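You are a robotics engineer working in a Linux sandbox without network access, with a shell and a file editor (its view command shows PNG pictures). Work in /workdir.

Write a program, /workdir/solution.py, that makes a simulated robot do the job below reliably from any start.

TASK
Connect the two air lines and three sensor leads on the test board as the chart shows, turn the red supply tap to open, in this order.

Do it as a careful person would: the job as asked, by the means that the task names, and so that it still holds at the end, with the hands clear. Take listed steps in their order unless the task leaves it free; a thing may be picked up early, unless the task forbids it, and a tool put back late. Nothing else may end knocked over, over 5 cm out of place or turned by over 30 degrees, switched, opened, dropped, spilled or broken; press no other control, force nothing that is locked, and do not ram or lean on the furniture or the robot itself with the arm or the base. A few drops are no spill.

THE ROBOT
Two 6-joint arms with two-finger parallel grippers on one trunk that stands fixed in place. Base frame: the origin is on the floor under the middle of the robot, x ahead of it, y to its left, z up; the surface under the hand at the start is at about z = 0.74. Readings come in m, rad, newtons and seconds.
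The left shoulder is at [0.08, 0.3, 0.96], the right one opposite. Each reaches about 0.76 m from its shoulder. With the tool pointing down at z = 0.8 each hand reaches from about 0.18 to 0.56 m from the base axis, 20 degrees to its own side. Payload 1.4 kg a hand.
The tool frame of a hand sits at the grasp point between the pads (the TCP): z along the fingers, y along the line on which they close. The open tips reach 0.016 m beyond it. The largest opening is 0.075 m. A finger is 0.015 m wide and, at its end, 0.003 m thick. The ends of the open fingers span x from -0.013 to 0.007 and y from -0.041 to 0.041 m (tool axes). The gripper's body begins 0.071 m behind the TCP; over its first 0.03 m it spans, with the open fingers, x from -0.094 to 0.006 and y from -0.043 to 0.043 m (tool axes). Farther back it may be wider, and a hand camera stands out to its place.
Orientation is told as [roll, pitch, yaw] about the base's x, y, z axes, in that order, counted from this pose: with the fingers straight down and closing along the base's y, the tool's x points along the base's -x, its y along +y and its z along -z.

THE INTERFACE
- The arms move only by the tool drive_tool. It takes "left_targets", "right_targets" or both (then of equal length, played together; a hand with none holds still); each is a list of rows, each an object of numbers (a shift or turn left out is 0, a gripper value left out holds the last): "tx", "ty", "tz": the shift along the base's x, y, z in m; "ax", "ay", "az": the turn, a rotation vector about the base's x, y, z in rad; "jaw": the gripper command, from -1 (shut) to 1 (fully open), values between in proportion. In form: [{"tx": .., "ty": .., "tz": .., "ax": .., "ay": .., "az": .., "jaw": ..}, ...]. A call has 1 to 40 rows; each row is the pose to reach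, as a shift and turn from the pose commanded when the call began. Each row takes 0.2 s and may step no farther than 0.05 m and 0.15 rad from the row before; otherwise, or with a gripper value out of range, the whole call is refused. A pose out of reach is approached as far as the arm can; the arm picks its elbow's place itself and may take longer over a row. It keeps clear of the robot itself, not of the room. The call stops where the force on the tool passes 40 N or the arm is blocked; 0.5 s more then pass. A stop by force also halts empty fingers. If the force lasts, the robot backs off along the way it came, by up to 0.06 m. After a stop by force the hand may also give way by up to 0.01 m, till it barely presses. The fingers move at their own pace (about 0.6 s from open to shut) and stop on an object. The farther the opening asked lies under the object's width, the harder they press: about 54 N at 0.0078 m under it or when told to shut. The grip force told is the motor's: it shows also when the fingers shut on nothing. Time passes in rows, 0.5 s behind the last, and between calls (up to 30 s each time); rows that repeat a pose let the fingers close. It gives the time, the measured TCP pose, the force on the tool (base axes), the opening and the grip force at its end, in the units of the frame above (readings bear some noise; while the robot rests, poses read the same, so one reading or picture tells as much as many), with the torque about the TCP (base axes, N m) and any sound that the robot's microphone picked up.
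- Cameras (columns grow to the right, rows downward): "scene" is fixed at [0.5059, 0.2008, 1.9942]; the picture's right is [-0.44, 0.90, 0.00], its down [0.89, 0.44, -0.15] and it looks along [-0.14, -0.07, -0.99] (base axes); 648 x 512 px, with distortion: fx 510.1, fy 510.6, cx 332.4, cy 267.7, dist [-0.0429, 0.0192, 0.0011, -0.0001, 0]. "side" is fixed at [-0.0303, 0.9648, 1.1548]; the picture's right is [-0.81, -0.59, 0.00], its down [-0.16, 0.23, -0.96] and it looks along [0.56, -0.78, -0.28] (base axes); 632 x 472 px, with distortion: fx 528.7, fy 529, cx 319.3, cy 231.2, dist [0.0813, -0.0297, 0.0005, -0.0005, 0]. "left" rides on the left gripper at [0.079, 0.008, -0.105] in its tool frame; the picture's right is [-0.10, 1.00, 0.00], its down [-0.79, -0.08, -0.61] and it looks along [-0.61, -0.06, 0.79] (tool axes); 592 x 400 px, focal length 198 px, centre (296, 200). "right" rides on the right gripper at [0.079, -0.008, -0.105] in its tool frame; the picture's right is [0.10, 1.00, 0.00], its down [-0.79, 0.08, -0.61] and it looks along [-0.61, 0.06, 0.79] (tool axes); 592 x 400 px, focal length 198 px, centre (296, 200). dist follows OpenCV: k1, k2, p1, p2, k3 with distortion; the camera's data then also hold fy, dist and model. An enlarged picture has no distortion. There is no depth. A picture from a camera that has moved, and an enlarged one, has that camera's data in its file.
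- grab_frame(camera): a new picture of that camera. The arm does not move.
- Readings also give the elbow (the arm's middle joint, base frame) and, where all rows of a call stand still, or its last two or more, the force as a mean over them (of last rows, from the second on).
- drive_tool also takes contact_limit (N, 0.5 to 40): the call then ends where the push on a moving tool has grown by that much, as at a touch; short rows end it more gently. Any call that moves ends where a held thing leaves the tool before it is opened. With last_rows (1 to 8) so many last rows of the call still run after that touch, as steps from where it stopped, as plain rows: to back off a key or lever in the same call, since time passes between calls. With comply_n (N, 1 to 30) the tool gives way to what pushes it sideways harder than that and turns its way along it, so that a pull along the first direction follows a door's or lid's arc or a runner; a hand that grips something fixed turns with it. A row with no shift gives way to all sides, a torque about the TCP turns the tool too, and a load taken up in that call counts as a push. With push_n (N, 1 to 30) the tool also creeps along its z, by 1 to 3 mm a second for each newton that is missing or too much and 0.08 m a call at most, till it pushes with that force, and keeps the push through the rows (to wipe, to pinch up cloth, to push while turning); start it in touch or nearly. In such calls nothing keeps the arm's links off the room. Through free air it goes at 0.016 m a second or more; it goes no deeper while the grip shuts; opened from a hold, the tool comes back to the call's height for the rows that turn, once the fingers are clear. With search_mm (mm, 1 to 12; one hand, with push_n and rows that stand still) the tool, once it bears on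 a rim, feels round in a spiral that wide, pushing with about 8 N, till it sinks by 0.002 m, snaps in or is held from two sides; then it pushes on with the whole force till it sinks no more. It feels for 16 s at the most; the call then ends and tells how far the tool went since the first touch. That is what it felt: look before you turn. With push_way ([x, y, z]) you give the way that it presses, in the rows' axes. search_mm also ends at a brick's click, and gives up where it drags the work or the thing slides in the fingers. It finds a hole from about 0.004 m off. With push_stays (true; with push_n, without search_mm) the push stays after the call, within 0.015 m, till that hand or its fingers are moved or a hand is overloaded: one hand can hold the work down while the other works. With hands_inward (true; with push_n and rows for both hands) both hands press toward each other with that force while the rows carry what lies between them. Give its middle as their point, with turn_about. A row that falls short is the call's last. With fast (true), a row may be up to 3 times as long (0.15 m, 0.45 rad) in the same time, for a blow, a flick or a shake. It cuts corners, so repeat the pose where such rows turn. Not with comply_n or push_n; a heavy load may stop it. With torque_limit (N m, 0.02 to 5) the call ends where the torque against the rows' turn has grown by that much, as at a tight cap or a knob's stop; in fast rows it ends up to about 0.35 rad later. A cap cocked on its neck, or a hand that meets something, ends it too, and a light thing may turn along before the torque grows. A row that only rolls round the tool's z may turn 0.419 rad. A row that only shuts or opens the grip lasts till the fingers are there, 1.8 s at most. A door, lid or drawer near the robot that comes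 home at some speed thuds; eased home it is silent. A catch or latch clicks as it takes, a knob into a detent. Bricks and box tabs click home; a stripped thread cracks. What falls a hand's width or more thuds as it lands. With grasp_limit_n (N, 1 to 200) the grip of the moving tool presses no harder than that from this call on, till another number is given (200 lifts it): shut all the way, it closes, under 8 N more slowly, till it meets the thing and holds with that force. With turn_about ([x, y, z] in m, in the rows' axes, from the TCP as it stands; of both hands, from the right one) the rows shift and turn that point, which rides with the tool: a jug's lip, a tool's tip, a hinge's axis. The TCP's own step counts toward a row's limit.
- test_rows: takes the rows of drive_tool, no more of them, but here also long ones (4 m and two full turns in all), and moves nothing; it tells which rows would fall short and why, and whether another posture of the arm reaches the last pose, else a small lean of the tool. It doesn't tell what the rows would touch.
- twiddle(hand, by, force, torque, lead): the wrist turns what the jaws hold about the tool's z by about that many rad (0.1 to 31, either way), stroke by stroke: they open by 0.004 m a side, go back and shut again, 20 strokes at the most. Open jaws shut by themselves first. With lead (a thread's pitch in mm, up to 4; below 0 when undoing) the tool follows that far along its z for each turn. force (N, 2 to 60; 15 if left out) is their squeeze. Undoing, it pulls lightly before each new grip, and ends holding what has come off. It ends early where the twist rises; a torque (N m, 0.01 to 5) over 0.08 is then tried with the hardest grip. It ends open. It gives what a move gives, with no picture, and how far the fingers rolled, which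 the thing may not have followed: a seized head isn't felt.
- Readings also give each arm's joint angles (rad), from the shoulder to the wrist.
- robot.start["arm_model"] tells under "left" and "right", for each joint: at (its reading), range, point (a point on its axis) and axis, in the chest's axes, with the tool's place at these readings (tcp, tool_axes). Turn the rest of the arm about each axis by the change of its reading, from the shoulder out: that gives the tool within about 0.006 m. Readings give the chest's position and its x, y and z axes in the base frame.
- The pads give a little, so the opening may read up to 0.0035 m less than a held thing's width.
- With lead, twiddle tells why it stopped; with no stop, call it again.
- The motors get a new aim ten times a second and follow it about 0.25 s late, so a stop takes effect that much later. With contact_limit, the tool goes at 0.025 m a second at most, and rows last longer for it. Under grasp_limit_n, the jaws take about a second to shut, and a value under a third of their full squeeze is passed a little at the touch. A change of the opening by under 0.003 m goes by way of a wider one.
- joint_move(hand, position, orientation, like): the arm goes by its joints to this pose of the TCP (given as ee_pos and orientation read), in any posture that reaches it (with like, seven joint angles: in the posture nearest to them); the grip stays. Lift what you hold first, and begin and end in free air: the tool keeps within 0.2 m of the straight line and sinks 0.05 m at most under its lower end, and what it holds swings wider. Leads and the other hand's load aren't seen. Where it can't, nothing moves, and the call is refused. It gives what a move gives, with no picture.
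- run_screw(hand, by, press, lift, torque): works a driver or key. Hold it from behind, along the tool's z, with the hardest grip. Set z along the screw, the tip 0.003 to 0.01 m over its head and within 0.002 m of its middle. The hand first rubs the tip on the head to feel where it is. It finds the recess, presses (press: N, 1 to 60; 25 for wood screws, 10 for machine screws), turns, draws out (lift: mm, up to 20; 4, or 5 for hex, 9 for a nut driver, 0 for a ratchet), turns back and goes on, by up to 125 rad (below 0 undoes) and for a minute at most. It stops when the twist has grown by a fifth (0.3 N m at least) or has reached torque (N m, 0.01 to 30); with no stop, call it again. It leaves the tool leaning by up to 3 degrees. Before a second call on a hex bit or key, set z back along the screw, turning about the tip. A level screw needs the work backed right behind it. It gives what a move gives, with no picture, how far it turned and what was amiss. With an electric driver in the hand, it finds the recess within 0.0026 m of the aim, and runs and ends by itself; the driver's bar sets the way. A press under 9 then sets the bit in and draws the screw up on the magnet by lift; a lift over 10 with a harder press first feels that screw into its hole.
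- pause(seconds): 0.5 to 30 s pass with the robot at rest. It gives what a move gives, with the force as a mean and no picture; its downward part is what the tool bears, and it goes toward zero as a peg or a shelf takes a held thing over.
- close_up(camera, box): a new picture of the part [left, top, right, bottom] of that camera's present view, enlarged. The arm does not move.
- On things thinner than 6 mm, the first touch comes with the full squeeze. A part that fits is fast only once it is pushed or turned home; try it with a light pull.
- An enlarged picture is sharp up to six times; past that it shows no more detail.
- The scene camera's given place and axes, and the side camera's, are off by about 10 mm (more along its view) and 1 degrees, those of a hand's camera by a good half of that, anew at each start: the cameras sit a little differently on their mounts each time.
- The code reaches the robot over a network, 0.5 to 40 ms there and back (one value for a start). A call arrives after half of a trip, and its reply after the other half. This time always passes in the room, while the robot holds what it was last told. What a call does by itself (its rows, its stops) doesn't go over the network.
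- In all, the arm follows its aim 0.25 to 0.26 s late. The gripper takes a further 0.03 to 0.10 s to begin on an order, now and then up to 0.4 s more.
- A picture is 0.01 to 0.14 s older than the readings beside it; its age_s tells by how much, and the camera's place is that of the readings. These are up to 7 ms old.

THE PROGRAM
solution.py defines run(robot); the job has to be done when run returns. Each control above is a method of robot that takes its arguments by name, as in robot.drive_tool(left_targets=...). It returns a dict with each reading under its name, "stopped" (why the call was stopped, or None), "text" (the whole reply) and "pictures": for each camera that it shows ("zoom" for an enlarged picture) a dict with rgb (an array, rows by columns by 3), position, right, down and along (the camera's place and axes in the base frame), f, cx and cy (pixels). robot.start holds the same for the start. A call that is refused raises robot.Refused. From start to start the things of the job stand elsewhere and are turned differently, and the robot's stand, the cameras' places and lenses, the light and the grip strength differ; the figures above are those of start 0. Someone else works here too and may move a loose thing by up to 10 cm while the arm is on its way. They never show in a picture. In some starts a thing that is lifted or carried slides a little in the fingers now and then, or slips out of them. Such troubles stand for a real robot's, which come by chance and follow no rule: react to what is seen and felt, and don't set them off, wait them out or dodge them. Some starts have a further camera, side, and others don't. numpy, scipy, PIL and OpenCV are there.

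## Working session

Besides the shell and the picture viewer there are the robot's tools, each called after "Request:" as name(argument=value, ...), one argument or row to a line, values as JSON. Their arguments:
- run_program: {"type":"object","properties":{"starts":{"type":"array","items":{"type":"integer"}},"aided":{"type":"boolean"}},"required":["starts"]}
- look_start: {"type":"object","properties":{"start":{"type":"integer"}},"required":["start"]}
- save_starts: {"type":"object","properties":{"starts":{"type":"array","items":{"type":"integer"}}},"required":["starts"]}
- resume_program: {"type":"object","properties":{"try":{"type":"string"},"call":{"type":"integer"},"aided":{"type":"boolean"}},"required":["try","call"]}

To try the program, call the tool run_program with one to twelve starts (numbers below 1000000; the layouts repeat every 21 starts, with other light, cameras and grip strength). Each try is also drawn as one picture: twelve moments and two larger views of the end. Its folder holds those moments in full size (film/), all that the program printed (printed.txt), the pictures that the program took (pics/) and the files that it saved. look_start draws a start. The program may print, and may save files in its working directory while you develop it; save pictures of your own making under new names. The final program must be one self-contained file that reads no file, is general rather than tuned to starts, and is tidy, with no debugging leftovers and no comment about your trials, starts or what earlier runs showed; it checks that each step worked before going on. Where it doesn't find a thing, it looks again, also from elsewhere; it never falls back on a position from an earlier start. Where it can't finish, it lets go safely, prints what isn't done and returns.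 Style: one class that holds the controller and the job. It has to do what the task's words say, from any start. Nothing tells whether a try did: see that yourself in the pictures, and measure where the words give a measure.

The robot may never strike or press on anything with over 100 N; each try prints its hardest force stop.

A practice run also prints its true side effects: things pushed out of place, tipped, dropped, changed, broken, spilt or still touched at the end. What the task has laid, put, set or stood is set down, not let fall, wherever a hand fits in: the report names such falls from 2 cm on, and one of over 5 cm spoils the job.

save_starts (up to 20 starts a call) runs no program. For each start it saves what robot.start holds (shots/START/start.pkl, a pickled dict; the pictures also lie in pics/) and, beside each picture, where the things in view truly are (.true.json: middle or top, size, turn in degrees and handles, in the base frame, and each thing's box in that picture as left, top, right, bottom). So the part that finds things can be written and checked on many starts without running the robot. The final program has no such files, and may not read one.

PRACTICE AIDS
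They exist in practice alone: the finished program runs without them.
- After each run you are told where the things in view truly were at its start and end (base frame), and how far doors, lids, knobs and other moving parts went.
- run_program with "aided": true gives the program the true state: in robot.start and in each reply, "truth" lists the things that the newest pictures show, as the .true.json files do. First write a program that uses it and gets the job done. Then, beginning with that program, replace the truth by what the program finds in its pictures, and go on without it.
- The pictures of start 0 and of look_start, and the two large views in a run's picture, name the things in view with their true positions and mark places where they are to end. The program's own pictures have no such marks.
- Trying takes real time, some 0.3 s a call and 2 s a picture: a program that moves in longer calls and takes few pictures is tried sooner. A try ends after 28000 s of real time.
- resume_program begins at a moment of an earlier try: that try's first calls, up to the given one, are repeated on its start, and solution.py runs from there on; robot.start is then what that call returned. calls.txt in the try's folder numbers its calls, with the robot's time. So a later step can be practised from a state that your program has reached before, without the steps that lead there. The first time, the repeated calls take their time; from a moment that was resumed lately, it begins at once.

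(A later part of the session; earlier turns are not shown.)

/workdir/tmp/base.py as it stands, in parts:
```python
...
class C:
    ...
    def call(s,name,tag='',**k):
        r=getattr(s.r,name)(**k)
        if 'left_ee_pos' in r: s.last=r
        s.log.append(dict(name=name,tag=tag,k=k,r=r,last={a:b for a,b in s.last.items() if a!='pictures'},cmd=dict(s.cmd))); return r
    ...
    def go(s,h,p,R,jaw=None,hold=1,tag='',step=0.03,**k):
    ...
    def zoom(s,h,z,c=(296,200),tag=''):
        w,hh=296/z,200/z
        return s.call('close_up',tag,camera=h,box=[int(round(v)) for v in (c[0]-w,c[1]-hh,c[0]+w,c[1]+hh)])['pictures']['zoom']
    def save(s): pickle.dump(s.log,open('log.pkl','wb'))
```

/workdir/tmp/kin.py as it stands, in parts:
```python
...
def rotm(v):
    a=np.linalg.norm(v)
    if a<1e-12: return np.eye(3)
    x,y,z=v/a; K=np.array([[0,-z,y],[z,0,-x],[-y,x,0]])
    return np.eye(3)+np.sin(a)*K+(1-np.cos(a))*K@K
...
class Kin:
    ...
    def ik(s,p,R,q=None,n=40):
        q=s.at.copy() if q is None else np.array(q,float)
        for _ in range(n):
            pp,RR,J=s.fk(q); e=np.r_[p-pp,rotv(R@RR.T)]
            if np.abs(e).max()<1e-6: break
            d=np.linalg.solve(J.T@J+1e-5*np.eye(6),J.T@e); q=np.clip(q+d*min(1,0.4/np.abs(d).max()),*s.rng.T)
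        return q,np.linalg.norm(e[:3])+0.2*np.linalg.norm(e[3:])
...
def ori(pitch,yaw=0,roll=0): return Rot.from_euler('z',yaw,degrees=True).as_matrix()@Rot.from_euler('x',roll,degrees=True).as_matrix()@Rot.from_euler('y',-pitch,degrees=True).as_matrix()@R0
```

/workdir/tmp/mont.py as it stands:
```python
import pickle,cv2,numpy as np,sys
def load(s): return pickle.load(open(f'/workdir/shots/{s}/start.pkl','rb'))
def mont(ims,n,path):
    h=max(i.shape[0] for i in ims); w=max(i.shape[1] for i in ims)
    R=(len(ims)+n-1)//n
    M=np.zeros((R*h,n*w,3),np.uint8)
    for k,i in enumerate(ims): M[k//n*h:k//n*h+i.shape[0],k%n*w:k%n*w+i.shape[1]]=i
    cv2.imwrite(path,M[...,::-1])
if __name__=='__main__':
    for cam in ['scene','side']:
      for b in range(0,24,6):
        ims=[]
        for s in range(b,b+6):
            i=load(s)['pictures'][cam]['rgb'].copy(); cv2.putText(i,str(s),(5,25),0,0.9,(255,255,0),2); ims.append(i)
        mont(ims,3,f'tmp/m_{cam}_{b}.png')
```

View /workdir/tmp/a.png

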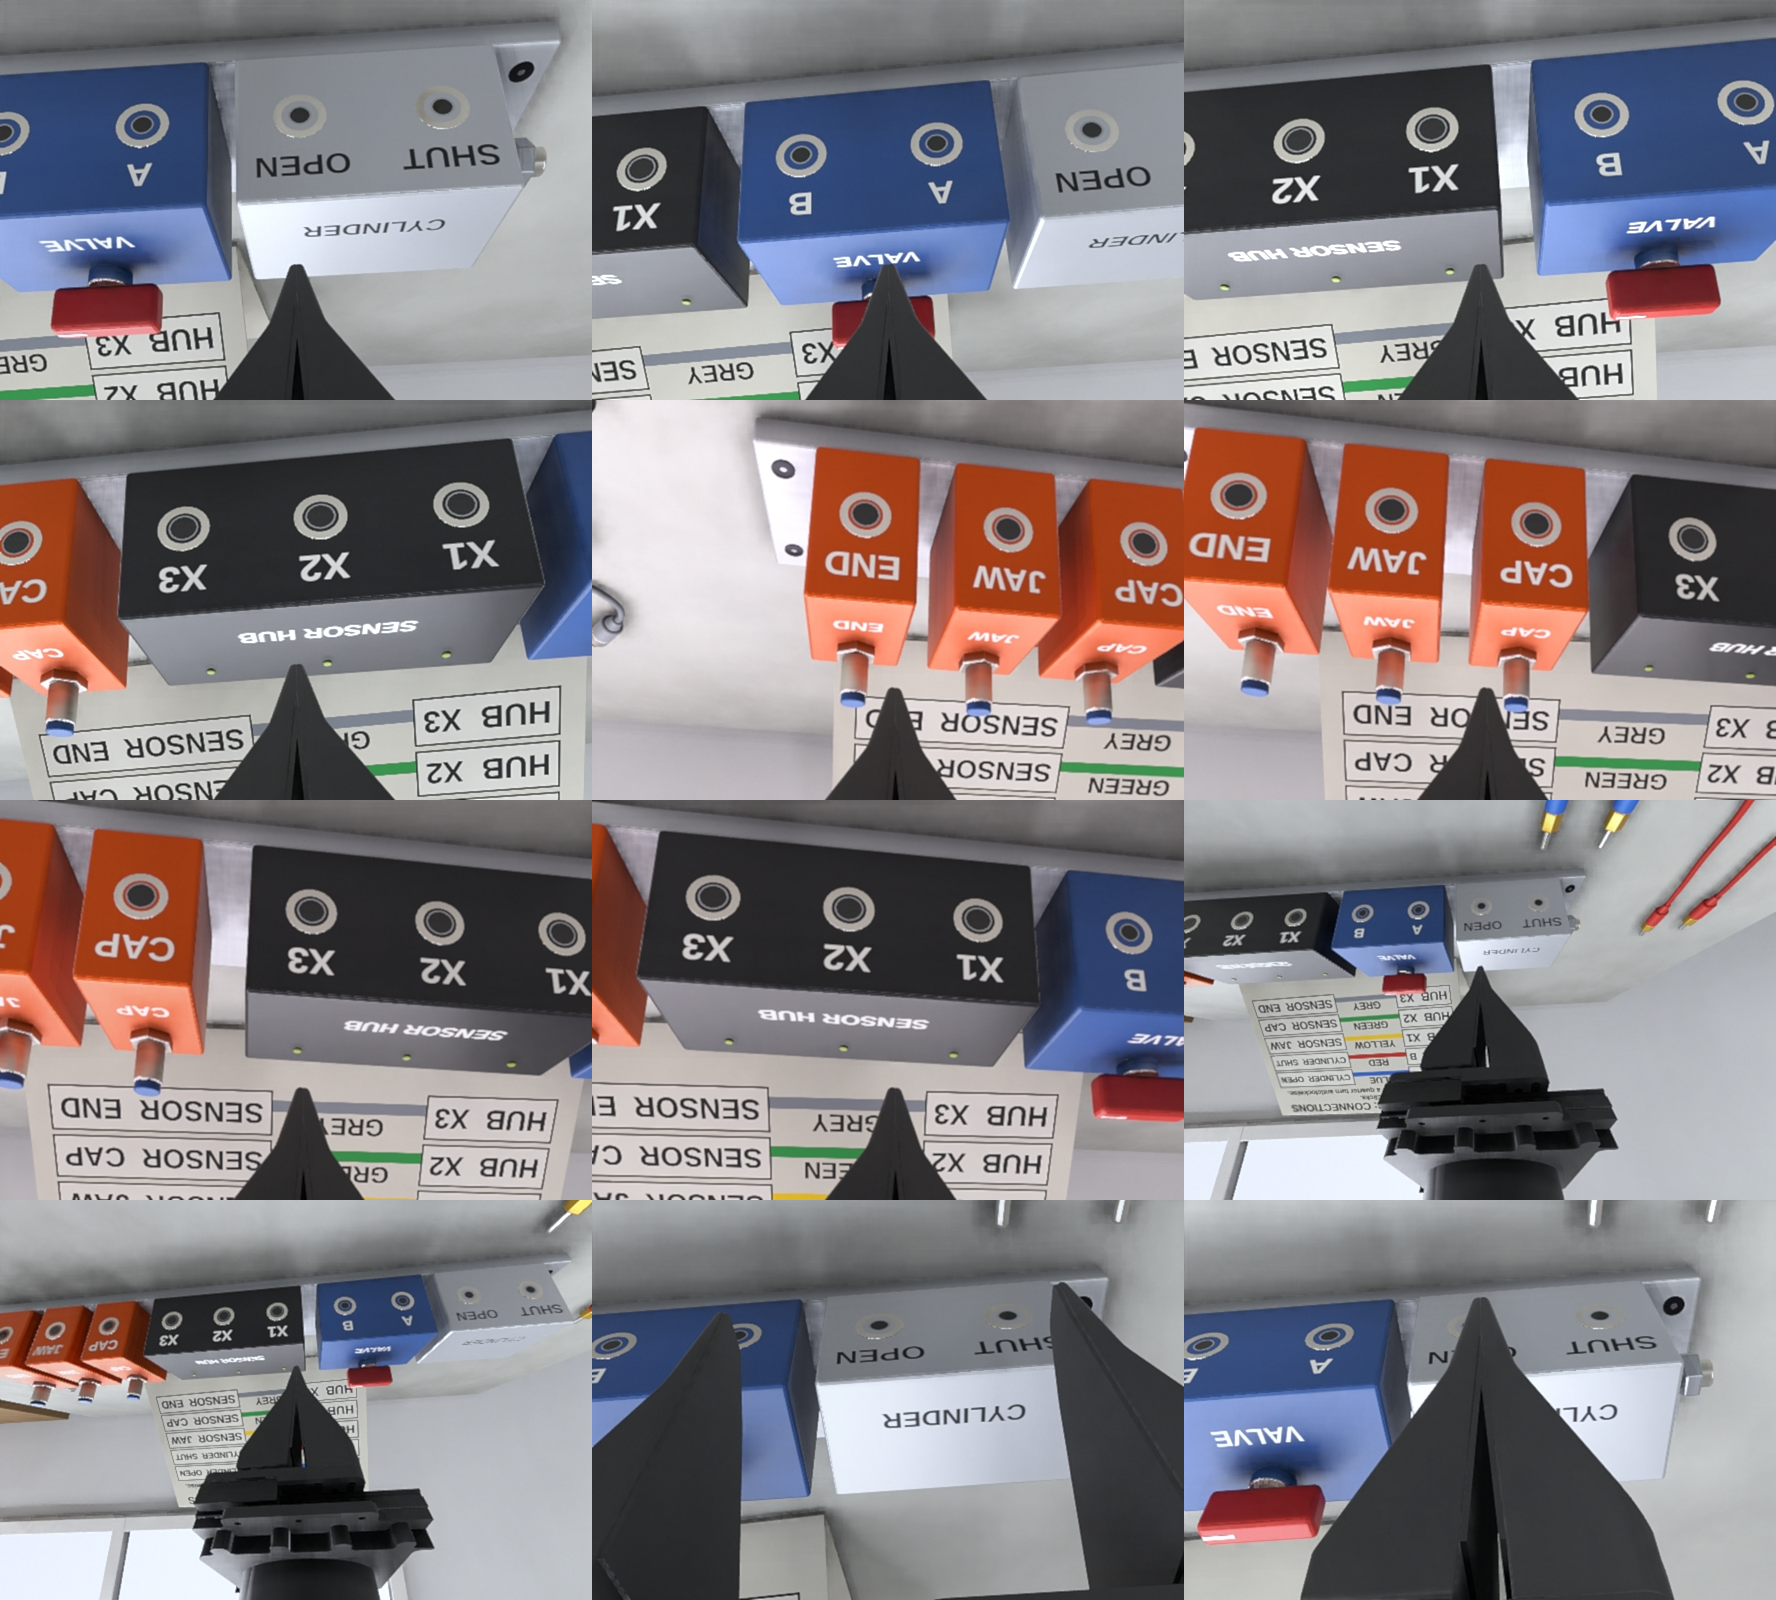

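```bash
cd /workdir; cat > tmp/ba.py <<'E'
import sys; sys.path.insert(0,'/workdir/tmp')
from kin import *; import pickle,cv2
from scipy.optimize import least_squares
np.set_printoptions(precision=1,suppress=True,linewidth=200)
log=pickle.load(open('runs/004_start4/log.pkl','rb'))
pics=[list(e['r']['pictures'].values())[0] for e in log if e['tag']=='board'][1::2]
obs=[dict(SHUT=(442,106),OPEN=(299,115),A=(142,125),cRb=(236,60),cLb=(493,46),cRt=(237,203),cLt=(524,185),cRk=(255,279),cLk=(472,266),vLb=(207,63),vLt=(209,207),pLb=(559,21),pLt=(560,41)),
dict(OPEN=(1092,130),A=(936,144),B=(801,155),X1=(642,168),vRb=(745,102),vLb=(991,81),vRt=(738,241),vLt=(1008,218),vRk=(780,304),vLk=(991,289)),
dict(A=(1745,102),B=(1602,115),X1=(1432,129),X2=(1299,141),hLb=(1490,65),hLt=(1499,209),hLk=(1501,276),vRb=(1533,60),vRt=(1531,205)),
dict(X1=(461,504),X2=(320,516),X3=(184,528),CAP=(18,541),hRb=(128,474),hLb=(511,438),hRt=(119,617),hLt=(543,583),hRk=(170,685),hLk=(490,661)),
dict(END=(865,515),JAW=(1008,529),CAP=(1143,543),eRb=(817,447),eLb=(920,458),eRt=(804,601),eLt=(917,610),eRk=(812,659),eLk=(900,666),pRb=(758,415),pRt=(754,433)),
dict(END=(1238,495),JAW=(1391,510),CAP=(1535,524),X3=(1692,539),eRb=(1194,428),eLb=(1305,438),hRb=(1633,475),hRt=(1641,620),aRb=(1485,458),aLb=(1586,468),aRt=(1475,612),aLt=(1589,619)),
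dict(CAP=(141,895),X3=(311,911),X2=(440,922),X1=(562,934),aRb=(92,828),aLb=(203,839),aRt=(75,983),aLt=(196,993),hRb=(254,846),hRt=(246,991),hRk=(246,1058)),
dict(X3=(713,897),X2=(848,909),X1=(977,920),B=(1129,932),hRb=(660,831),hLb=(1030,866),hRt=(638,977),hLt=(1038,1003),hRk=(680,1049),hLk=(1000,1067))]
init=dict(SHUT=.34,OPEN=.29,A=.24,B=.19,X1=.13,X2=.08,X3=.03,CAP=-.03,JAW=-.08,END=-.13,cL=.36,cR=.27,vL=.26,vR=.17,hL=.15,hR=.01,eL=-.11,eR=-.15,aL=-.01,aR=-.05,pL=.38,pR=-.17,zs=.78,zb=.75,ct=.81,vt=.81,ht=.81,et=.81,xf=.45,ck=.06,vk=.06,hk=.06,ek=.06,xp=-.003,z0=.74)
names=list(init)
def P(n,v):
    if n in v and n.isupper(): return [v['xf'],v[n],v['zs']]
    b=n[0] if n[0]!='a' else 'e'
    if b=='p': return [v['xf']+v['xp'],v[n[:2]],v['zb'] if n[2]=='t' else v['z0']]
    return [v['xf']+(v[b+'k'] if n[2]=='k' else 0),v[n[:2]],v['zb'] if n[2]=='b' else v[b+'t']]
def res(x):
    v=dict(zip(names,x)); out=[]
    for i,(p,o) in enumerate(zip(pics,obs)):
        d=x[len(names)+6*i:][:6]; R=np.array([p['right'],p['down'],p['along']])@rotm(d[3:]).T; c=p['position']+d[:3]
        for n,uv in o.items():
            X=R@(P(n,v)-c); out+=list(np.array([p['f']*X[0]/X[2]+p['cx']-.5+i%3*592,p['f']*X[1]/X[2]+p['cy']-.5+i//3*400])-uv)
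        out+=list(d[:3]/0.02)+list(d[3:]/0.2)
    out+=[(v['z0']-.74)*1e4,((v['A']+v['B'])/2-.215)*1e4,(v['JAW']-v['END']-v['CAP']+v['JAW'])*0,(v['SHUT']-v['OPEN']-0.05)*1e5]
    return np.array(out)
r=least_squares(res,np.r_[list(init.values()),np.zeros(48)]); print(np.sqrt(np.mean(r.fun**2)))
print({n:round(float(a)*1000-(215 if i<22 else 0),1) for i,(n,a) in enumerate(zip(names,r.x))})
d=r.x[len(names):].reshape(-1,6); print(np.c_[d[:,:3]*1000,np.degrees(d[:,3:])])
E
python3 tmp/ba.py
```

```text
1.129345862867687
{'SHUT': 130.8, 'OPEN': 80.8, 'A': 24.7, 'B': -24.7, 'X1': -86.0, 'X2': -136.2, 'X3': -185.8, 'CAP': -247.1, 'JAW': -299.5, 'END': -352.8, 'cL': 153.6, 'cR': 58.1, 'vL': 47.8, 'vR': -48.6, 'hL': -63.3, 'hR': -207.9, 'eL': -333.0, 'eR': -371.9, 'aL': -226.6, 'aR': -266.6, 'pL': 178.7, 'pR': -394.7, 'zs': 775.9, 'zb': 748.8, 'ct': 810.0, 'vt': 810.5, 'ht': 811.3, 'et': 812.9, 'xf': 444.9, 'ck': 56.6, 'vk': 56.1, 'hk': 55.3, 'ek': 48.4, 'xp': -1.4, 'z0': 740.0}
[[  4.4 -12.3  -4.8  -0.1   0.3   2.8]
 [  4.2  -2.4  -4.   -0.6   0.3   1.7]
 [  2.1  11.   -6.5  -2.2  -0.7  -0.2]
 [  3.4   0.1  -3.7   0.7  -0.1   2.5]
 [ -0.5  16.8 -10.1   0.6  -3.2   0.4]
 [ -2.   16.7 -11.8   0.5  -3.2  -0.1]
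 [ -5.6   5.8  -9.8   2.   -3.1   1.3]
 [ -6.    9.6  -6.    1.3  -1.9   0.2]]
```

```bash
cd /workdir; cat tmp/kin.py tmp/base.py > solution.py; cat >> solution.py <<'E'
def run(robot):
    c=C(robot)
    T=robot.start['truth']
    for h,sg in (('left',1),('right',-1)):
        c.go(h,[0.40,0.42*sg,0.95],ori(0),jaw=-1,step=0.045)
        for p,pit in (([0.40,0.45*sg-(sg<0)*-0.07,0.95],0),([0.52,0.45*sg-(sg<0)*-0.07,0.93],10)):
            c.go(h,p,ori(pit),hold=2,step=0.045)
            c.call('grab_frame','survey',camera=h)
            c.zoom(h,2,(180,110),'survey'); c.zoom(h,2,(412,110),'survey')
        cols=['blue','red'] if sg>0 else ['yellow','green','grey']
        tap=[t for t in T if 'tap' in t['name']]
        ty=tap[0]['pivot'][1] if tap else 0.2
        for col in cols:
            for t in [t for t in T if t['name'].startswith(col) and 'plug' in t['name']]:
                a=(t['yaw']+90+180)%360-180
                if abs(a)>60: continue
                d=np.array([np.cos(np.radians(a)),np.sin(np.radians(a)),0]); p=np.array(t['centre'])-0.025*d; p[2]=0.795
                cam=p-0.12*d
                if any(ty-0.43<w[1]<ty+0.21 and w[0]>0.41 for w in (p,cam)): continue
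                if c.K[h].ik(p,ori(30,a))[1]>1e-3: continue
                c.go(h,np.r_[c.cmd[h][0][:2],0.90],c.cmd[h][1],hold=0,step=0.045)
                c.go(h,np.r_[p[:2],0.90],ori(30,a),jaw=-0.1,hold=0,step=0.045)
                c.go(h,p,ori(30,a),hold=2); c.zoom(h,3,(296,150),('hover',col,t['centre'],a))
                break
        c.go(h,np.r_[c.cmd[h][0][:2],0.90],c.cmd[h][1],hold=0,step=0.045)
    c.save()
E
```

```text
(no output)
```

Request:
run_program(
  starts=[0,1,2,3,5,6,7,8,9,10,11,12],
  aided=true,
)

```text
start 0: the program ran to its end; ended at 32 s after 40 calls; force stops 0; side effects: none; picture: runs/005_start0/film.png
truly, at the start (base frame, m): blue air line middle [0.287, 0.486, 0.744]; blue air plug middle [0.411, 0.485, 0.747], turned -102.0 degrees; blue air plug middle [0.4, 0.436, 0.747], turned -102.0 degrees; red air line middle [0.515, 0.476, 0.744]; red air plug middle [0.614, 0.511, 0.747], turned -60.0 degrees; red air plug middle [0.639, 0.468, 0.747], turned -60.0 degrees; yellow sensor lead middle [0.495, -0.273, 0.743]; yellow sensor plug middle [0.592, -0.201, 0.747], turned -66.0 degrees; yellow sensor plug middle [0.613, -0.246, 0.747], turned -66.0 degrees; green sensor lead middle [0.533, -0.421, 0.743]; green sensor plug middle [0.621, -0.338, 0.747], turned -58.0 degrees; green sensor plug middle [0.647, -0.38, 0.747], turned -58.0 degrees; grey sensor lead middle [0.423, -0.444, 0.744]; grey sensor plug middle [0.542, -0.422, 0.748], turned -93.0 degrees; grey sensor plug middle [0.541, -0.476, 0.748], turned -91.0 degrees; red supply tap middle [0.494, 0.215, 0.834], turned to 0.0 degrees (shut 0.0, open 90.0)
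truly, at the end (base frame, m): blue air line middle [0.287, 0.486, 0.744]; blue air plug middle [0.411, 0.485, 0.747], turned -102.0 degrees; blue air plug middle [0.4, 0.436, 0.747], turned -102.0 degrees; red air line middle [0.515, 0.476, 0.744]; red air plug middle [0.614, 0.511, 0.747], turned -60.0 degrees; red air plug middle [0.639, 0.468, 0.747], turned -60.0 degrees; yellow sensor lead middle [0.495, -0.273, 0.743]; yellow sensor plug middle [0.592, -0.201, 0.747], turned -66.0 degrees; yellow sensor plug middle [0.613, -0.246, 0.747], turned -66.0 degrees; green sensor lead middle [0.533, -0.421, 0.743]; green sensor plug middle [0.621, -0.338, 0.747], turned -58.0 degrees; green sensor plug middle [0.647, -0.38, 0.747], turned -58.0 degrees; grey sensor lead middle [0.423, -0.444, 0.744]; grey sensor plug middle [0.542, -0.422, 0.748], turned -93.0 degrees; grey sensor plug middle [0.541, -0.476, 0.748], turned -91.0 degrees; red supply tap middle [0.494, 0.215, 0.834], turned to 0.0 degrees (shut 0.0, open 90.0)
truly, parts that move: red supply tap turns from 0 (shut) to 90 (open) degrees: 0 at the start, 0 to 0 on the way, 0 at the end

start 1: the program ran to its end; ended at 32 s after 40 calls; force stops 0; side effects: none; picture: runs/005_start1/film.png
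truly, at the start (base frame, m): blue air line middle [0.431, 0.422, 0.745]; blue air plug middle [0.549, 0.446, 0.747], turned -92.0 degrees; blue air plug middle [0.556, 0.395, 0.747], turned -92.0 degrees; red air line middle [0.38, 0.481, 0.746]; red air plug middle [0.49, 0.544, 0.747], turned -69.0 degrees; red air plug middle [0.493, 0.509, 0.747], turned -63.0 degrees; yellow sensor lead middle [0.342, -0.362, 0.743]; yellow sensor plug middle [0.446, -0.299, 0.747], turned -71.0 degrees; yellow sensor plug middle [0.462, -0.346, 0.747], turned -71.0 degrees; green sensor lead middle [0.501, -0.439, 0.743]; green sensor plug middle [0.594, -0.361, 0.747], turned -62.0 degrees; green sensor plug middle [0.618, -0.405, 0.747], turned -62.0 degrees; grey sensor lead middle [0.294, -0.512, 0.743]; grey sensor plug middle [0.414, -0.491, 0.747], turned -92.0 degrees; grey sensor plug middle [0.412, -0.541, 0.747], turned -92.0 degrees; red supply tap middle [0.494, 0.165, 0.834], turned to 0.0 degrees (shut 0.0, open 90.0)
truly, at the end (base frame, m): blue air line middle [0.431, 0.422, 0.745]; blue air plug middle [0.549, 0.446, 0.747], turned -92.0 degrees; blue air plug middle [0.556, 0.395, 0.747], turned -92.0 degrees; red air line middle [0.38, 0.481, 0.746]; red air plug middle [0.49, 0.544, 0.747], turned -69.0 degrees; red air plug middle [0.493, 0.509, 0.747], turned -63.0 degrees; yellow sensor lead middle [0.342, -0.362, 0.743]; yellow sensor plug middle [0.446, -0.299, 0.747], turned -71.0 degrees; yellow sensor plug middle [0.462, -0.346, 0.747], turned -71.0 degrees; green sensor lead middle [0.501, -0.439, 0.743]; green sensor plug middle [0.594, -0.361, 0.747], turned -62.0 degrees; green sensor plug middle [0.618, -0.405, 0.747], turned -62.0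 degrees; grey sensor lead middle [0.294, -0.512, 0.743]; grey sensor plug middle [0.414, -0.491, 0.747], turned -92.0 degrees; grey sensor plug middle [0.412, -0.541, 0.747], turned -92.0 degrees; red supply tap middle [0.494, 0.165, 0.834], turned to 0.0 degrees (shut 0.0, open 90.0)
truly, parts that move: red supply tap turns from 0 (shut) to 90 (open) degrees: 0 at the start, 0 to 0 on the way, 0 at the end

start 2: the program ran to its end; ended at 32 s after 40 calls; force stops 0; side effects: none; picture: runs/005_start2/film.png
truly, at the start (base frame, m): blue air line middle [0.419, 0.386, 0.744]; blue air plug middle [0.525, 0.45, 0.747], turned -71.0 degrees; blue air plug middle [0.542, 0.403, 0.747], turned -71.0 degrees; red air line middle [0.331, 0.501, 0.744]; red air plug middle [0.426, 0.581, 0.747], turned -62.0 degrees; red air plug middle [0.449, 0.536, 0.747], turned -62.0 degrees; yellow sensor lead middle [0.403, -0.359, 0.743]; yellow sensor plug middle [0.503, -0.289, 0.747], turned -67.0 degrees; yellow sensor plug middle [0.523, -0.335, 0.747], turned -67.0 degrees; green sensor lead middle [0.479, -0.44, 0.743]; green sensor plug middle [0.575, -0.403, 0.747], turned -56.0 degrees; green sensor plug middle [0.603, -0.445, 0.747], turned -56.0 degrees; grey sensor lead middle [0.314, -0.491, 0.743]; grey sensor plug middle [0.432, -0.464, 0.747], turned -89.0 degrees; grey sensor plug middle [0.433, -0.513, 0.747], turned -89.0 degrees; red supply tap middle [0.494, 0.165, 0.834], turned to 0.0 degrees (shut 0.0, open 90.0)
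truly, at the end (base frame, m): blue air line middle [0.419, 0.386, 0.744]; blue air plug middle [0.525, 0.45, 0.747], turned -71.0 degrees; blue air plug middle [0.542, 0.403, 0.747], turned -71.0 degrees; red air line middle [0.331, 0.501, 0.744]; red air plug middle [0.426, 0.581, 0.747], turned -62.0 degrees; red air plug middle [0.449, 0.536, 0.747], turned -62.0 degrees; yellow sensor lead middle [0.403, -0.359, 0.743]; yellow sensor plug middle [0.503, -0.289, 0.747], turned -67.0 degrees; yellow sensor plug middle [0.523, -0.335, 0.747], turned -67.0 degrees; green sensor lead middle [0.479, -0.44, 0.743]; green sensor plug middle [0.575, -0.403, 0.747], turned -56.0 degrees; green sensor plug middle [0.603, -0.445, 0.747], turned -56.0 degrees; grey sensor lead middle [0.314, -0.491, 0.743]; grey sensor plug middle [0.432, -0.464, 0.747], turned -89.0 degrees; grey sensor plug middle [0.433, -0.513, 0.747], turned -89.0 degrees; red supply tap middle [0.494, 0.165, 0.834], turned to 0.0 degrees (shut 0.0, open 90.0)
truly, parts that move: red supply tap turns from 0 (shut) to 90 (open) degrees: 0 at the start, 0 to 0 on the way, 0 at the end

start 3: the program ran to its end; ended at 27 s after 36 calls; force stops 0; side effects: none; picture: runs/005_start3/film.png
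truly, at the start (base frame, m): blue air line middle [0.423, 0.47, 0.744]; blue air plug middle [0.545, 0.498, 0.747], turned -91.0 degrees; blue air plug middle [0.544, 0.448, 0.747], turned -91.0 degrees; red air line middle [0.299, 0.541, 0.744]; red air plug middle [0.421, 0.562, 0.747], turned -92.0 degrees; red air plug middle [0.419, 0.512, 0.747], turned -92.0 degrees; yellow sensor lead middle [0.264, -0.282, 0.743]; yellow sensor plug middle [0.381, -0.252, 0.747], turned -87.0 degrees; yellow sensor plug middle [0.384, -0.301, 0.747], turned -87.0 degrees; green sensor lead middle [0.401, -0.367, 0.743]; green sensor plug middle [0.511, -0.312, 0.747], turned -73.0 degrees; green sensor plug middle [0.521, -0.361, 0.747], turned -73.0 degrees; grey sensor lead middle [0.422, -0.503, 0.746]; grey sensor plug middle [0.54, -0.472, 0.747], turned 107.0 degrees; grey sensor plug middle [0.53, -0.523, 0.748], turned 72.0 degrees; red supply tap middle [0.494, 0.215, 0.834], turned to 0.0 degrees (shut 0.0, open 90.0)
truly, at the end (base frame, m): blue air line middle [0.423, 0.47, 0.744]; blue air plug middle [0.545, 0.498, 0.747], turned -91.0 degrees; blue air plug middle [0.544, 0.448, 0.747], turned -91.0 degrees; red air line middle [0.299, 0.541, 0.744]; red air plug middle [0.421, 0.562, 0.747], turned -92.0 degrees; red air plug middle [0.419, 0.512, 0.747], turned -92.0 degrees; yellow sensor lead middle [0.264, -0.282, 0.743]; yellow sensor plug middle [0.381, -0.252, 0.747], turned -87.0 degrees; yellow sensor plug middle [0.384, -0.301, 0.747], turned -87.0 degrees; green sensor lead middle [0.401, -0.367, 0.743]; green sensor plug middle [0.511, -0.312, 0.747], turned -73.0 degrees; green sensor plug middle [0.521, -0.361, 0.747], turned -73.0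 degrees; grey sensor lead middle [0.422, -0.503, 0.746]; grey sensor plug middle [0.54, -0.472, 0.747], turned 107.0 degrees; grey sensor plug middle [0.53, -0.523, 0.748], turned 72.0 degrees; red supply tap middle [0.494, 0.215, 0.834], turned to 0.0 degrees (shut 0.0, open 90.0)
truly, parts that move: red supply tap turns from 0 (shut) to 90 (open) degrees: 0 at the start, 0 to 0 on the way, 0 at the end

start 5: the program ran to its end; ended at 33 s after 40 calls; force stops 0; side effects: none; picture: runs/005_start5/film.png
truly, at the start (base frame, m): blue air line middle [0.455, 0.544, 0.744]; blue air plug middle [0.577, 0.531, 0.747], turned -108.0 degrees; blue air plug middle [0.564, 0.483, 0.747], turned -108.0 degrees; red air line middle [0.39, 0.589, 0.746]; red air plug middle [0.505, 0.635, 0.747], turned -79.0 degrees; red air plug middle [0.514, 0.577, 0.748], turned -85.0 degrees; yellow sensor lead middle [0.445, -0.195, 0.743]; yellow sensor plug middle [0.567, -0.184, 0.747], turned -97.0 degrees; yellow sensor plug middle [0.561, -0.233, 0.747], turned -97.0 degrees; green sensor lead middle [0.358, -0.279, 0.743]; green sensor plug middle [0.479, -0.291, 0.747], turned -107.0 degrees; green sensor plug middle [0.464, -0.339, 0.747], turned -107.0 degrees; grey sensor lead middle [0.531, -0.37, 0.743]; grey sensor plug middle [0.651, -0.334, 0.747], turned -98.0 degrees; grey sensor plug middle [0.644, -0.384, 0.747], turned -98.0 degrees; red supply tap middle [0.544, 0.265, 0.834], turned to 0.0 degrees (shut 0.0, open 90.0)
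truly, at the end (base frame, m): blue air line middle [0.455, 0.544, 0.744]; blue air plug middle [0.577, 0.531, 0.747], turned -108.0 degrees; blue air plug middle [0.564, 0.483, 0.747], turned -108.0 degrees; red air line middle [0.39, 0.589, 0.746]; red air plug middle [0.505, 0.635, 0.747], turned -79.0 degrees; red air plug middle [0.514, 0.577, 0.748], turned -85.0 degrees; yellow sensor lead middle [0.445, -0.195, 0.743]; yellow sensor plug middle [0.567, -0.184, 0.747], turned -97.0 degrees; yellow sensor plug middle [0.561, -0.233, 0.747], turned -97.0 degrees; green sensor lead middle [0.358, -0.279, 0.743]; green sensor plug middle [0.479, -0.291, 0.747], turned -107.0 degrees; green sensor plug middle [0.464, -0.339, 0.747], turned -107.0 degrees; grey sensor lead middle [0.531, -0.37, 0.743]; grey sensor plug middle [0.651, -0.334, 0.747], turned -98.0 degrees; grey sensor plug middle [0.644, -0.384, 0.747], turned -98.0 degrees; red supply tap middle [0.544, 0.265, 0.834], turned to 0.0 degrees (shut 0.0, open 90.0)
truly, parts that move: red supply tap turns from 0 (shut) to 90 (open) degrees: 0 at the start, 0 to 0 on the way, 0 at the end

start 6: the program ran to its end; ended at 27 s after 36 calls; force stops 0; side effects: none; picture: runs/005_start6/film.png
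truly, at the start (base frame, m): blue air line middle [0.512, 0.325, 0.784]; blue air plug middle [0.605, 0.38, 0.748], turned -72.0 degrees; blue air plug middle [0.618, 0.331, 0.747], turned -70.0 degrees; red air line middle [0.425, 0.466, 0.744]; red air plug middle [0.544, 0.501, 0.747], turned -85.0 degrees; red air plug middle [0.548, 0.451, 0.747], turned -85.0 degrees; yellow sensor lead middle [0.487, -0.28, 0.743]; yellow sensor plug middle [0.597, -0.317, 0.747], turned -107.0 degrees; green sensor lead middle [0.374, -0.395, 0.743]; green sensor plug middle [0.491, -0.361, 0.747], turned -85.0 degrees; green sensor plug middle [0.495, -0.411, 0.747], turned -85.0 degrees; grey sensor lead middle [0.274, -0.567, 0.743]; grey sensor plug middle [0.38, -0.507, 0.747], turned -73.0 degrees; grey sensor plug middle [0.394, -0.555, 0.747], turned -73.0 degrees; red supply tap middle [0.494, 0.165, 0.834], turned to 0.0 degrees (shut 0.0, open 90.0)
truly, at the end (base frame, m): blue air line middle [0.512, 0.325, 0.784]; blue air plug middle [0.605, 0.38, 0.748], turned -72.0 degrees; blue air plug middle [0.618, 0.331, 0.747], turned -70.0 degrees; red air line middle [0.425, 0.466, 0.744]; red air plug middle [0.544, 0.501, 0.747], turned -85.0 degrees; red air plug middle [0.548, 0.451, 0.747], turned -85.0 degrees; yellow sensor lead middle [0.487, -0.28, 0.743]; yellow sensor plug middle [0.611, -0.269, 0.747], turned -107.0 degrees; yellow sensor plug middle [0.597, -0.317, 0.747], turned -107.0 degrees; green sensor lead middle [0.374, -0.395, 0.743]; green sensor plug middle [0.491, -0.361, 0.747], turned -85.0 degrees; green sensor plug middle [0.495, -0.411, 0.747], turned -85.0 degrees; grey sensor lead middle [0.274, -0.567, 0.743]; grey sensor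 plug middle [0.38, -0.507, 0.747], turned -73.0 degrees; grey sensor plug middle [0.394, -0.555, 0.747], turned -73.0 degrees; red supply tap middle [0.494, 0.165, 0.834], turned to 0.0 degrees (shut 0.0, open 90.0)
truly, parts that move: red supply tap turns from 0 (shut) to 90 (open) degrees: 0 at the start, 0 to 0 on the way, 0 at the end

start 7: the program ran to its end; ended at 32 s after 40 calls; force stops 0; side effects: none; picture: runs/005_start7/film.png
truly, at the start (base frame, m): blue air line middle [0.507, 0.421, 0.744]; blue air plug middle [0.632, 0.402, 0.747], turned -117.0 degrees; blue air plug middle [0.609, 0.357, 0.747], turned -117.0 degrees; red air line middle [0.42, 0.506, 0.744]; red air plug middle [0.543, 0.512, 0.747], turned -99.0 degrees; red air plug middle [0.535, 0.462, 0.747], turned -99.0 degrees; yellow sensor lead middle [0.458, -0.325, 0.743]; yellow sensor plug middle [0.569, -0.276, 0.747], turned -78.0 degrees; yellow sensor plug middle [0.579, -0.325, 0.747], turned -78.0 degrees; green sensor lead middle [0.413, -0.41, 0.743]; green sensor plug middle [0.526, -0.366, 0.747], turned -80.0 degrees; green sensor plug middle [0.534, -0.415, 0.747], turned -80.0 degrees; grey sensor lead middle [0.519, -0.497, 0.743]; grey sensor plug middle [0.611, -0.418, 0.747], turned -61.0 degrees; grey sensor plug middle [0.635, -0.462, 0.747], turned -61.0 degrees; red supply tap middle [0.494, 0.165, 0.834], turned to 0.0 degrees (shut 0.0, open 90.0)
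truly, at the end (base frame, m): blue air line middle [0.507, 0.421, 0.744]; blue air plug middle [0.632, 0.402, 0.747], turned -117.0 degrees; blue air plug middle [0.609, 0.357, 0.747], turned -117.0 degrees; red air line middle [0.42, 0.506, 0.744]; red air plug middle [0.543, 0.512, 0.747], turned -99.0 degrees; red air plug middle [0.535, 0.462, 0.747], turned -99.0 degrees; yellow sensor lead middle [0.458, -0.325, 0.743]; yellow sensor plug middle [0.569, -0.276, 0.747], turned -78.0 degrees; yellow sensor plug middle [0.579, -0.325, 0.747], turned -78.0 degrees; green sensor lead middle [0.413, -0.41, 0.743]; green sensor plug middle [0.526, -0.366, 0.747], turned -80.0 degrees; green sensor plug middle [0.534, -0.415, 0.747], turned -80.0 degrees; grey sensor lead middle [0.519, -0.497, 0.743]; grey sensor plug middle [0.611, -0.418, 0.747], turned -61.0 degrees; grey sensor plug middle [0.635, -0.462, 0.747], turned -61.0 degrees; red supply tap middle [0.494, 0.165, 0.834], turned to 0.0 degrees (shut 0.0, open 90.0)
truly, parts that move: red supply tap turns from 0 (shut) to 90 (open) degrees: 0 at the start, 0 to 0 on the way, 0 at the end

start 8: the program ran to its end; ended at 27 s after 36 calls; force stops 0; side effects: none; picture: runs/005_start8/film.png
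truly, at the start (base frame, m): blue air line middle [0.54, 0.387, 0.745]; blue air plug middle [0.648, 0.378, 0.747], turned -88.0 degrees; blue air plug middle [0.65, 0.328, 0.747], turned -88.0 degrees; red air line middle [0.553, 0.469, 0.744]; red air plug middle [0.664, 0.522, 0.747], turned -76.0 degrees; red air plug middle [0.676, 0.473, 0.747], turned -76.0 degrees; yellow sensor lead middle [0.325, -0.303, 0.743]; yellow sensor plug middle [0.431, -0.244, 0.747], turned -73.0 degrees; yellow sensor plug middle [0.446, -0.292, 0.747], turned -73.0 degrees; green sensor lead middle [0.359, -0.418, 0.743]; green sensor plug middle [0.471, -0.372, 0.747], turned -79.0 degrees; green sensor plug middle [0.48, -0.421, 0.747], turned -79.0 degrees; grey sensor lead middle [0.527, -0.598, 0.743]; grey sensor plug middle [0.605, -0.505, 0.747], turned -52.0 degrees; grey sensor plug middle [0.636, -0.545, 0.747], turned -52.0 degrees; red supply tap middle [0.544, 0.165, 0.834], turned to 0.0 degrees (shut 0.0, open 90.0)
truly, at the end (base frame, m): blue air line middle [0.54, 0.387, 0.745]; blue air plug middle [0.648, 0.378, 0.747], turned -88.0 degrees; blue air plug middle [0.65, 0.328, 0.747], turned -88.0 degrees; red air line middle [0.553, 0.469, 0.744]; red air plug middle [0.664, 0.522, 0.747], turned -76.0 degrees; red air plug middle [0.676, 0.473, 0.747], turned -76.0 degrees; yellow sensor lead middle [0.325, -0.303, 0.743]; yellow sensor plug middle [0.431, -0.244, 0.747], turned -73.0 degrees; yellow sensor plug middle [0.446, -0.292, 0.747], turned -73.0 degrees; green sensor lead middle [0.359, -0.418, 0.743]; green sensor plug middle [0.471, -0.372, 0.747], turned -79.0 degrees; green sensor plug middle [0.48, -0.421, 0.747], turned -79.0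 degrees; grey sensor lead middle [0.527, -0.598, 0.743]; grey sensor plug middle [0.605, -0.505, 0.747], turned -52.0 degrees; grey sensor plug middle [0.636, -0.545, 0.747], turned -52.0 degrees; red supply tap middle [0.544, 0.165, 0.834], turned to 0.0 degrees (shut 0.0, open 90.0)
truly, parts that move: red supply tap turns from 0 (shut) to 90 (open) degrees: 0 at the start, 0 to 0 on the way, 0 at the end

start 9: the program ran to its end; ended at 29 s after 36 calls; force stops 0; side effects: none; picture: runs/005_start9/film.png
truly, at the start (base frame, m): blue air line middle [0.512, 0.491, 0.744]; blue air plug middle [0.626, 0.463, 0.747], turned -105.0 degrees; blue air plug middle [0.613, 0.415, 0.747], turned -105.0 degrees; red air line middle [0.419, 0.665, 0.744]; red air plug middle [0.541, 0.683, 0.747], turned -93.0 degrees; red air plug middle [0.538, 0.633, 0.747], turned -93.0 degrees; yellow sensor lead middle [0.283, -0.281, 0.743]; yellow sensor plug middle [0.378, -0.206, 0.747], turned -64.0 degrees; yellow sensor plug middle [0.4, -0.251, 0.747], turned -64.0 degrees; green sensor lead middle [0.493, -0.259, 0.743]; green sensor plug middle [0.61, -0.259, 0.747], turned -103.0 degrees; green sensor plug middle [0.599, -0.308, 0.747], turned -103.0 degrees; grey sensor lead middle [0.314, -0.365, 0.743]; grey sensor plug middle [0.424, -0.314, 0.747], turned -77.0 degrees; grey sensor plug middle [0.435, -0.363, 0.747], turned -77.0 degrees; red supply tap middle [0.494, 0.265, 0.834], turned to 0.0 degrees (shut 0.0, open 90.0)
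truly, at the end (base frame, m): blue air line middle [0.512, 0.491, 0.744]; blue air plug middle [0.626, 0.463, 0.747], turned -105.0 degrees; blue air plug middle [0.613, 0.415, 0.747], turned -105.0 degrees; red air line middle [0.419, 0.665, 0.744]; red air plug middle [0.541, 0.683, 0.747], turned -93.0 degrees; red air plug middle [0.538, 0.633, 0.747], turned -93.0 degrees; yellow sensor lead middle [0.283, -0.281, 0.743]; yellow sensor plug middle [0.378, -0.206, 0.747], turned -64.0 degrees; yellow sensor plug middle [0.4, -0.251, 0.747], turned -64.0 degrees; green sensor lead middle [0.493, -0.259, 0.743]; green sensor plug middle [0.61, -0.259, 0.747], turned -103.0 degrees; green sensor plug middle [0.599, -0.308, 0.747], turned -103.0 degrees; grey sensor lead middle [0.314, -0.365, 0.743]; grey sensor plug middle [0.424, -0.314, 0.747], turned -77.0 degrees; grey sensor plug middle [0.435, -0.363, 0.747], turned -77.0 degrees; red supply tap middle [0.494, 0.265, 0.834], turned to 0.0 degrees (shut 0.0, open 90.0)
truly, parts that move: red supply tap turns from 0 (shut) to 90 (open) degrees: 0 at the start, 0 to 0 on the way, 0 at the end

start 10: the program ran to its end; ended at 34 s after 40 calls; force stops 0; side effects: none; picture: runs/005_start10/film.png
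truly, at the start (base frame, m): blue air line middle [0.479, 0.402, 0.746]; blue air plug middle [0.603, 0.414, 0.748], turned -96.0 degrees; blue air plug middle [0.593, 0.352, 0.747], turned -101.0 degrees; red air line middle [0.525, 0.436, 0.744]; red air plug middle [0.617, 0.518, 0.747], turned -60.0 degrees; red air plug middle [0.642, 0.474, 0.747], turned -60.0 degrees; yellow sensor lead middle [0.291, -0.221, 0.743]; yellow sensor plug middle [0.407, -0.258, 0.747], turned -120.0 degrees; yellow sensor plug middle [0.382, -0.301, 0.747], turned -120.0 degrees; green sensor lead middle [0.422, -0.409, 0.743]; green sensor plug middle [0.533, -0.358, 0.747], turned -77.0 degrees; green sensor plug middle [0.543, -0.407, 0.747], turned -77.0 degrees; grey sensor lead middle [0.352, -0.449, 0.745]; grey sensor plug middle [0.467, -0.413, 0.747], turned -83.0 degrees; grey sensor plug middle [0.472, -0.461, 0.747], turned -84.0 degrees; red supply tap middle [0.494, 0.165, 0.834], turned to 0.0 degrees (shut 0.0, open 90.0)
truly, at the end (base frame, m): blue air line middle [0.479, 0.402, 0.746]; blue air plug middle [0.603, 0.414, 0.748], turned -96.0 degrees; blue air plug middle [0.593, 0.352, 0.747], turned -101.0 degrees; red air line middle [0.525, 0.436, 0.744]; red air plug middle [0.617, 0.518, 0.747], turned -60.0 degrees; red air plug middle [0.642, 0.474, 0.747], turned -60.0 degrees; yellow sensor lead middle [0.291, -0.221, 0.743]; yellow sensor plug middle [0.407, -0.258, 0.747], turned -120.0 degrees; yellow sensor plug middle [0.382, -0.301, 0.747], turned -120.0 degrees; green sensor lead middle [0.422, -0.409, 0.743]; green sensor plug middle [0.533, -0.358, 0.747], turned -77.0 degrees; green sensor plug middle [0.543, -0.407, 0.747],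 turned -77.0 degrees; grey sensor lead middle [0.352, -0.449, 0.745]; grey sensor plug middle [0.467, -0.413, 0.747], turned -83.0 degrees; grey sensor plug middle [0.472, -0.461, 0.747], turned -84.0 degrees; red supply tap middle [0.494, 0.165, 0.834], turned to 0.0 degrees (shut 0.0, open 90.0)
truly, parts that move: red supply tap turns from 0 (shut) to 90 (open) degrees: 0 at the start, 0 to 0 on the way, 0 at the end

start 11: the program ran to its end; ended at 28 s after 36 calls; force stops 0; side effects: none; picture: runs/005_start11/film.png
truly, at the start (base frame, m): blue air line middle [0.452, 0.37, 0.744]; blue air plug middle [0.556, 0.415, 0.747], turned -63.0 degrees; blue air plug middle [0.579, 0.37, 0.747], turned -65.0 degrees; red air line middle [0.419, 0.569, 0.744]; red air plug middle [0.541, 0.585, 0.747], turned -94.0 degrees; red air plug middle [0.537, 0.535, 0.747], turned -94.0 degrees; yellow sensor lead middle [0.492, -0.311, 0.744]; yellow sensor plug middle [0.615, -0.297, 0.747], turned -103.0 degrees; yellow sensor plug middle [0.604, -0.346, 0.747], turned -103.0 degrees; green sensor lead middle [0.407, -0.291, 0.743]; green sensor plug middle [0.527, -0.278, 0.747], turned -96.0 degrees; green sensor plug middle [0.523, -0.328, 0.747], turned -96.0 degrees; grey sensor lead middle [0.524, -0.432, 0.743]; grey sensor plug middle [0.639, -0.47, 0.747], turned -120.0 degrees; grey sensor plug middle [0.614, -0.513, 0.747], turned -120.0 degrees; red supply tap middle [0.494, 0.165, 0.834], turned to 0.0 degrees (shut 0.0, open 90.0)
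truly, at the end (base frame, m): blue air line middle [0.452, 0.37, 0.744]; blue air plug middle [0.556, 0.415, 0.747], turned -63.0 degrees; blue air plug middle [0.579, 0.37, 0.747], turned -65.0 degrees; red air line middle [0.419, 0.569, 0.744]; red air plug middle [0.541, 0.585, 0.747], turned -94.0 degrees; red air plug middle [0.537, 0.535, 0.747], turned -94.0 degrees; yellow sensor lead middle [0.492, -0.311, 0.744]; green sensor lead middle [0.407, -0.291, 0.743]; green sensor plug middle [0.527, -0.278, 0.747], turned -96.0 degrees; green sensor plug middle [0.523, -0.328, 0.747], turned -96.0 degrees; grey sensor lead middle [0.524, -0.432, 0.743]; grey sensor plug middle [0.639, -0.47, 0.747], turned -120.0 degrees; grey sensor plug middle [0.614, -0.513, 0.747], turned -120.0 degrees; red supply tap middle [0.494, 0.165, 0.834], turned to 0.0 degrees (shut 0.0, open 90.0); connection chart middle [0.725, -0.026, 0.873], turned -98.0 degrees
truly, parts that move: red supply tap turns from 0 (shut) to 90 (open) degrees: 0 at the start, 0 to 0 on the way, 0 at the end

start 12: the program ran to its end; ended at 28 s after 36 calls; force stops 0; side effects: none; picture: runs/005_start12/film.png
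truly, at the start (base frame, m): blue air line middle [0.52, 0.339, 0.748]; blue air plug middle [0.61, 0.286, 0.747], turned -110.0 degrees; blue air plug middle [0.594, 0.239, 0.747], turned -110.0 degrees; red air line middle [0.519, 0.372, 0.744]; red air plug middle [0.632, 0.423, 0.747], turned -77.0 degrees; red air plug middle [0.643, 0.374, 0.747], turned -77.0 degrees; yellow sensor lead middle [0.469, -0.39, 0.743]; yellow sensor plug middle [0.586, -0.366, 0.747], turned -85.0 degrees; yellow sensor plug middle [0.59, -0.416, 0.747], turned -85.0 degrees; green sensor lead middle [0.379, -0.44, 0.743]; green sensor plug middle [0.5, -0.434, 0.747], turned -99.0 degrees; green sensor plug middle [0.492, -0.483, 0.747], turned -99.0 degrees; grey sensor lead middle [0.518, -0.538, 0.743]; grey sensor plug middle [0.637, -0.562, 0.747], turned -116.0 degrees; grey sensor plug middle [0.616, -0.607, 0.747], turned -116.0 degrees; red supply tap middle [0.494, 0.115, 0.834], turned to 0.0 degrees (shut 0.0, open 90.0)
truly, at the end (base frame, m): blue air line middle [0.52, 0.339, 0.748]; blue air plug middle [0.61, 0.286, 0.747], turned -110.0 degrees; blue air plug middle [0.594, 0.239, 0.747], turned -110.0 degrees; red air line middle [0.519, 0.372, 0.744]; red air plug middle [0.632, 0.423, 0.747], turned -77.0 degrees; red air plug middle [0.643, 0.374, 0.747], turned -77.0 degrees; yellow sensor lead middle [0.469, -0.39, 0.743]; yellow sensor plug middle [0.59, -0.416, 0.747], turned -85.0 degrees; green sensor lead middle [0.379, -0.44, 0.743]; green sensor plug middle [0.5, -0.434, 0.747], turned -99.0 degrees; green sensor plug middle [0.492, -0.483, 0.747], turned -99.0 degrees; grey sensor lead middle [0.518, -0.538, 0.743]; grey sensor plug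 middle [0.637, -0.562, 0.747], turned -116.0 degrees; grey sensor plug middle [0.616, -0.607, 0.747], turned -116.0 degrees; red supply tap middle [0.494, 0.115, 0.834], turned to 0.0 degrees (shut 0.0, open 90.0)
truly, parts that move: red supply tap turns from 0 (shut) to 90 (open) degrees: 0 at the start, 0 to 0 on the way, 0 at the end
```

```bash
ls /workdir/runs
```

```text
003_start0
004_start4
005_start0
005_start1
005_start10
005_start11
005_start12
005_start2
005_start3
005_start5
005_start6
005_start7
005_start8
005_start9
```

```bash
cd /workdir; cat > tmp/an3.py <<'E'
import sys; sys.path.insert(0,'/workdir/tmp')
import pickle,cv2,numpy as np
from mont import mont
ims=[]
for s in [1,3,6,11]:
    log=pickle.load(open(f'runs/005_start{s}/log.pkl','rb'))
    P=[list(e['r']['pictures'].values())[0]['rgb'] for e in log if e['tag']=='survey']
    ims+=[P[3 if s!=3 else 0],P[9 if s!=3 else 6],P[10 if s!=3 else 7]]
mont(ims,3,'tmp/a.png')
ims=[]
for s in [0,1,2,5,6,7,8,9,10,11,12]:
    log=pickle.load(open(f'runs/005_start{s}/log.pkl','rb'))
    for e in log:
        if e['tag'][:1]==('hover',) and (e['tag'][1]=='grey' or s==10): ims.append(e['r']['pictures']['zoom']['rgb'][:,100:-100])
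mont(ims,5,'tmp/b.png')
E
python3 tmp/an3.py
```

```text
(no output)
```

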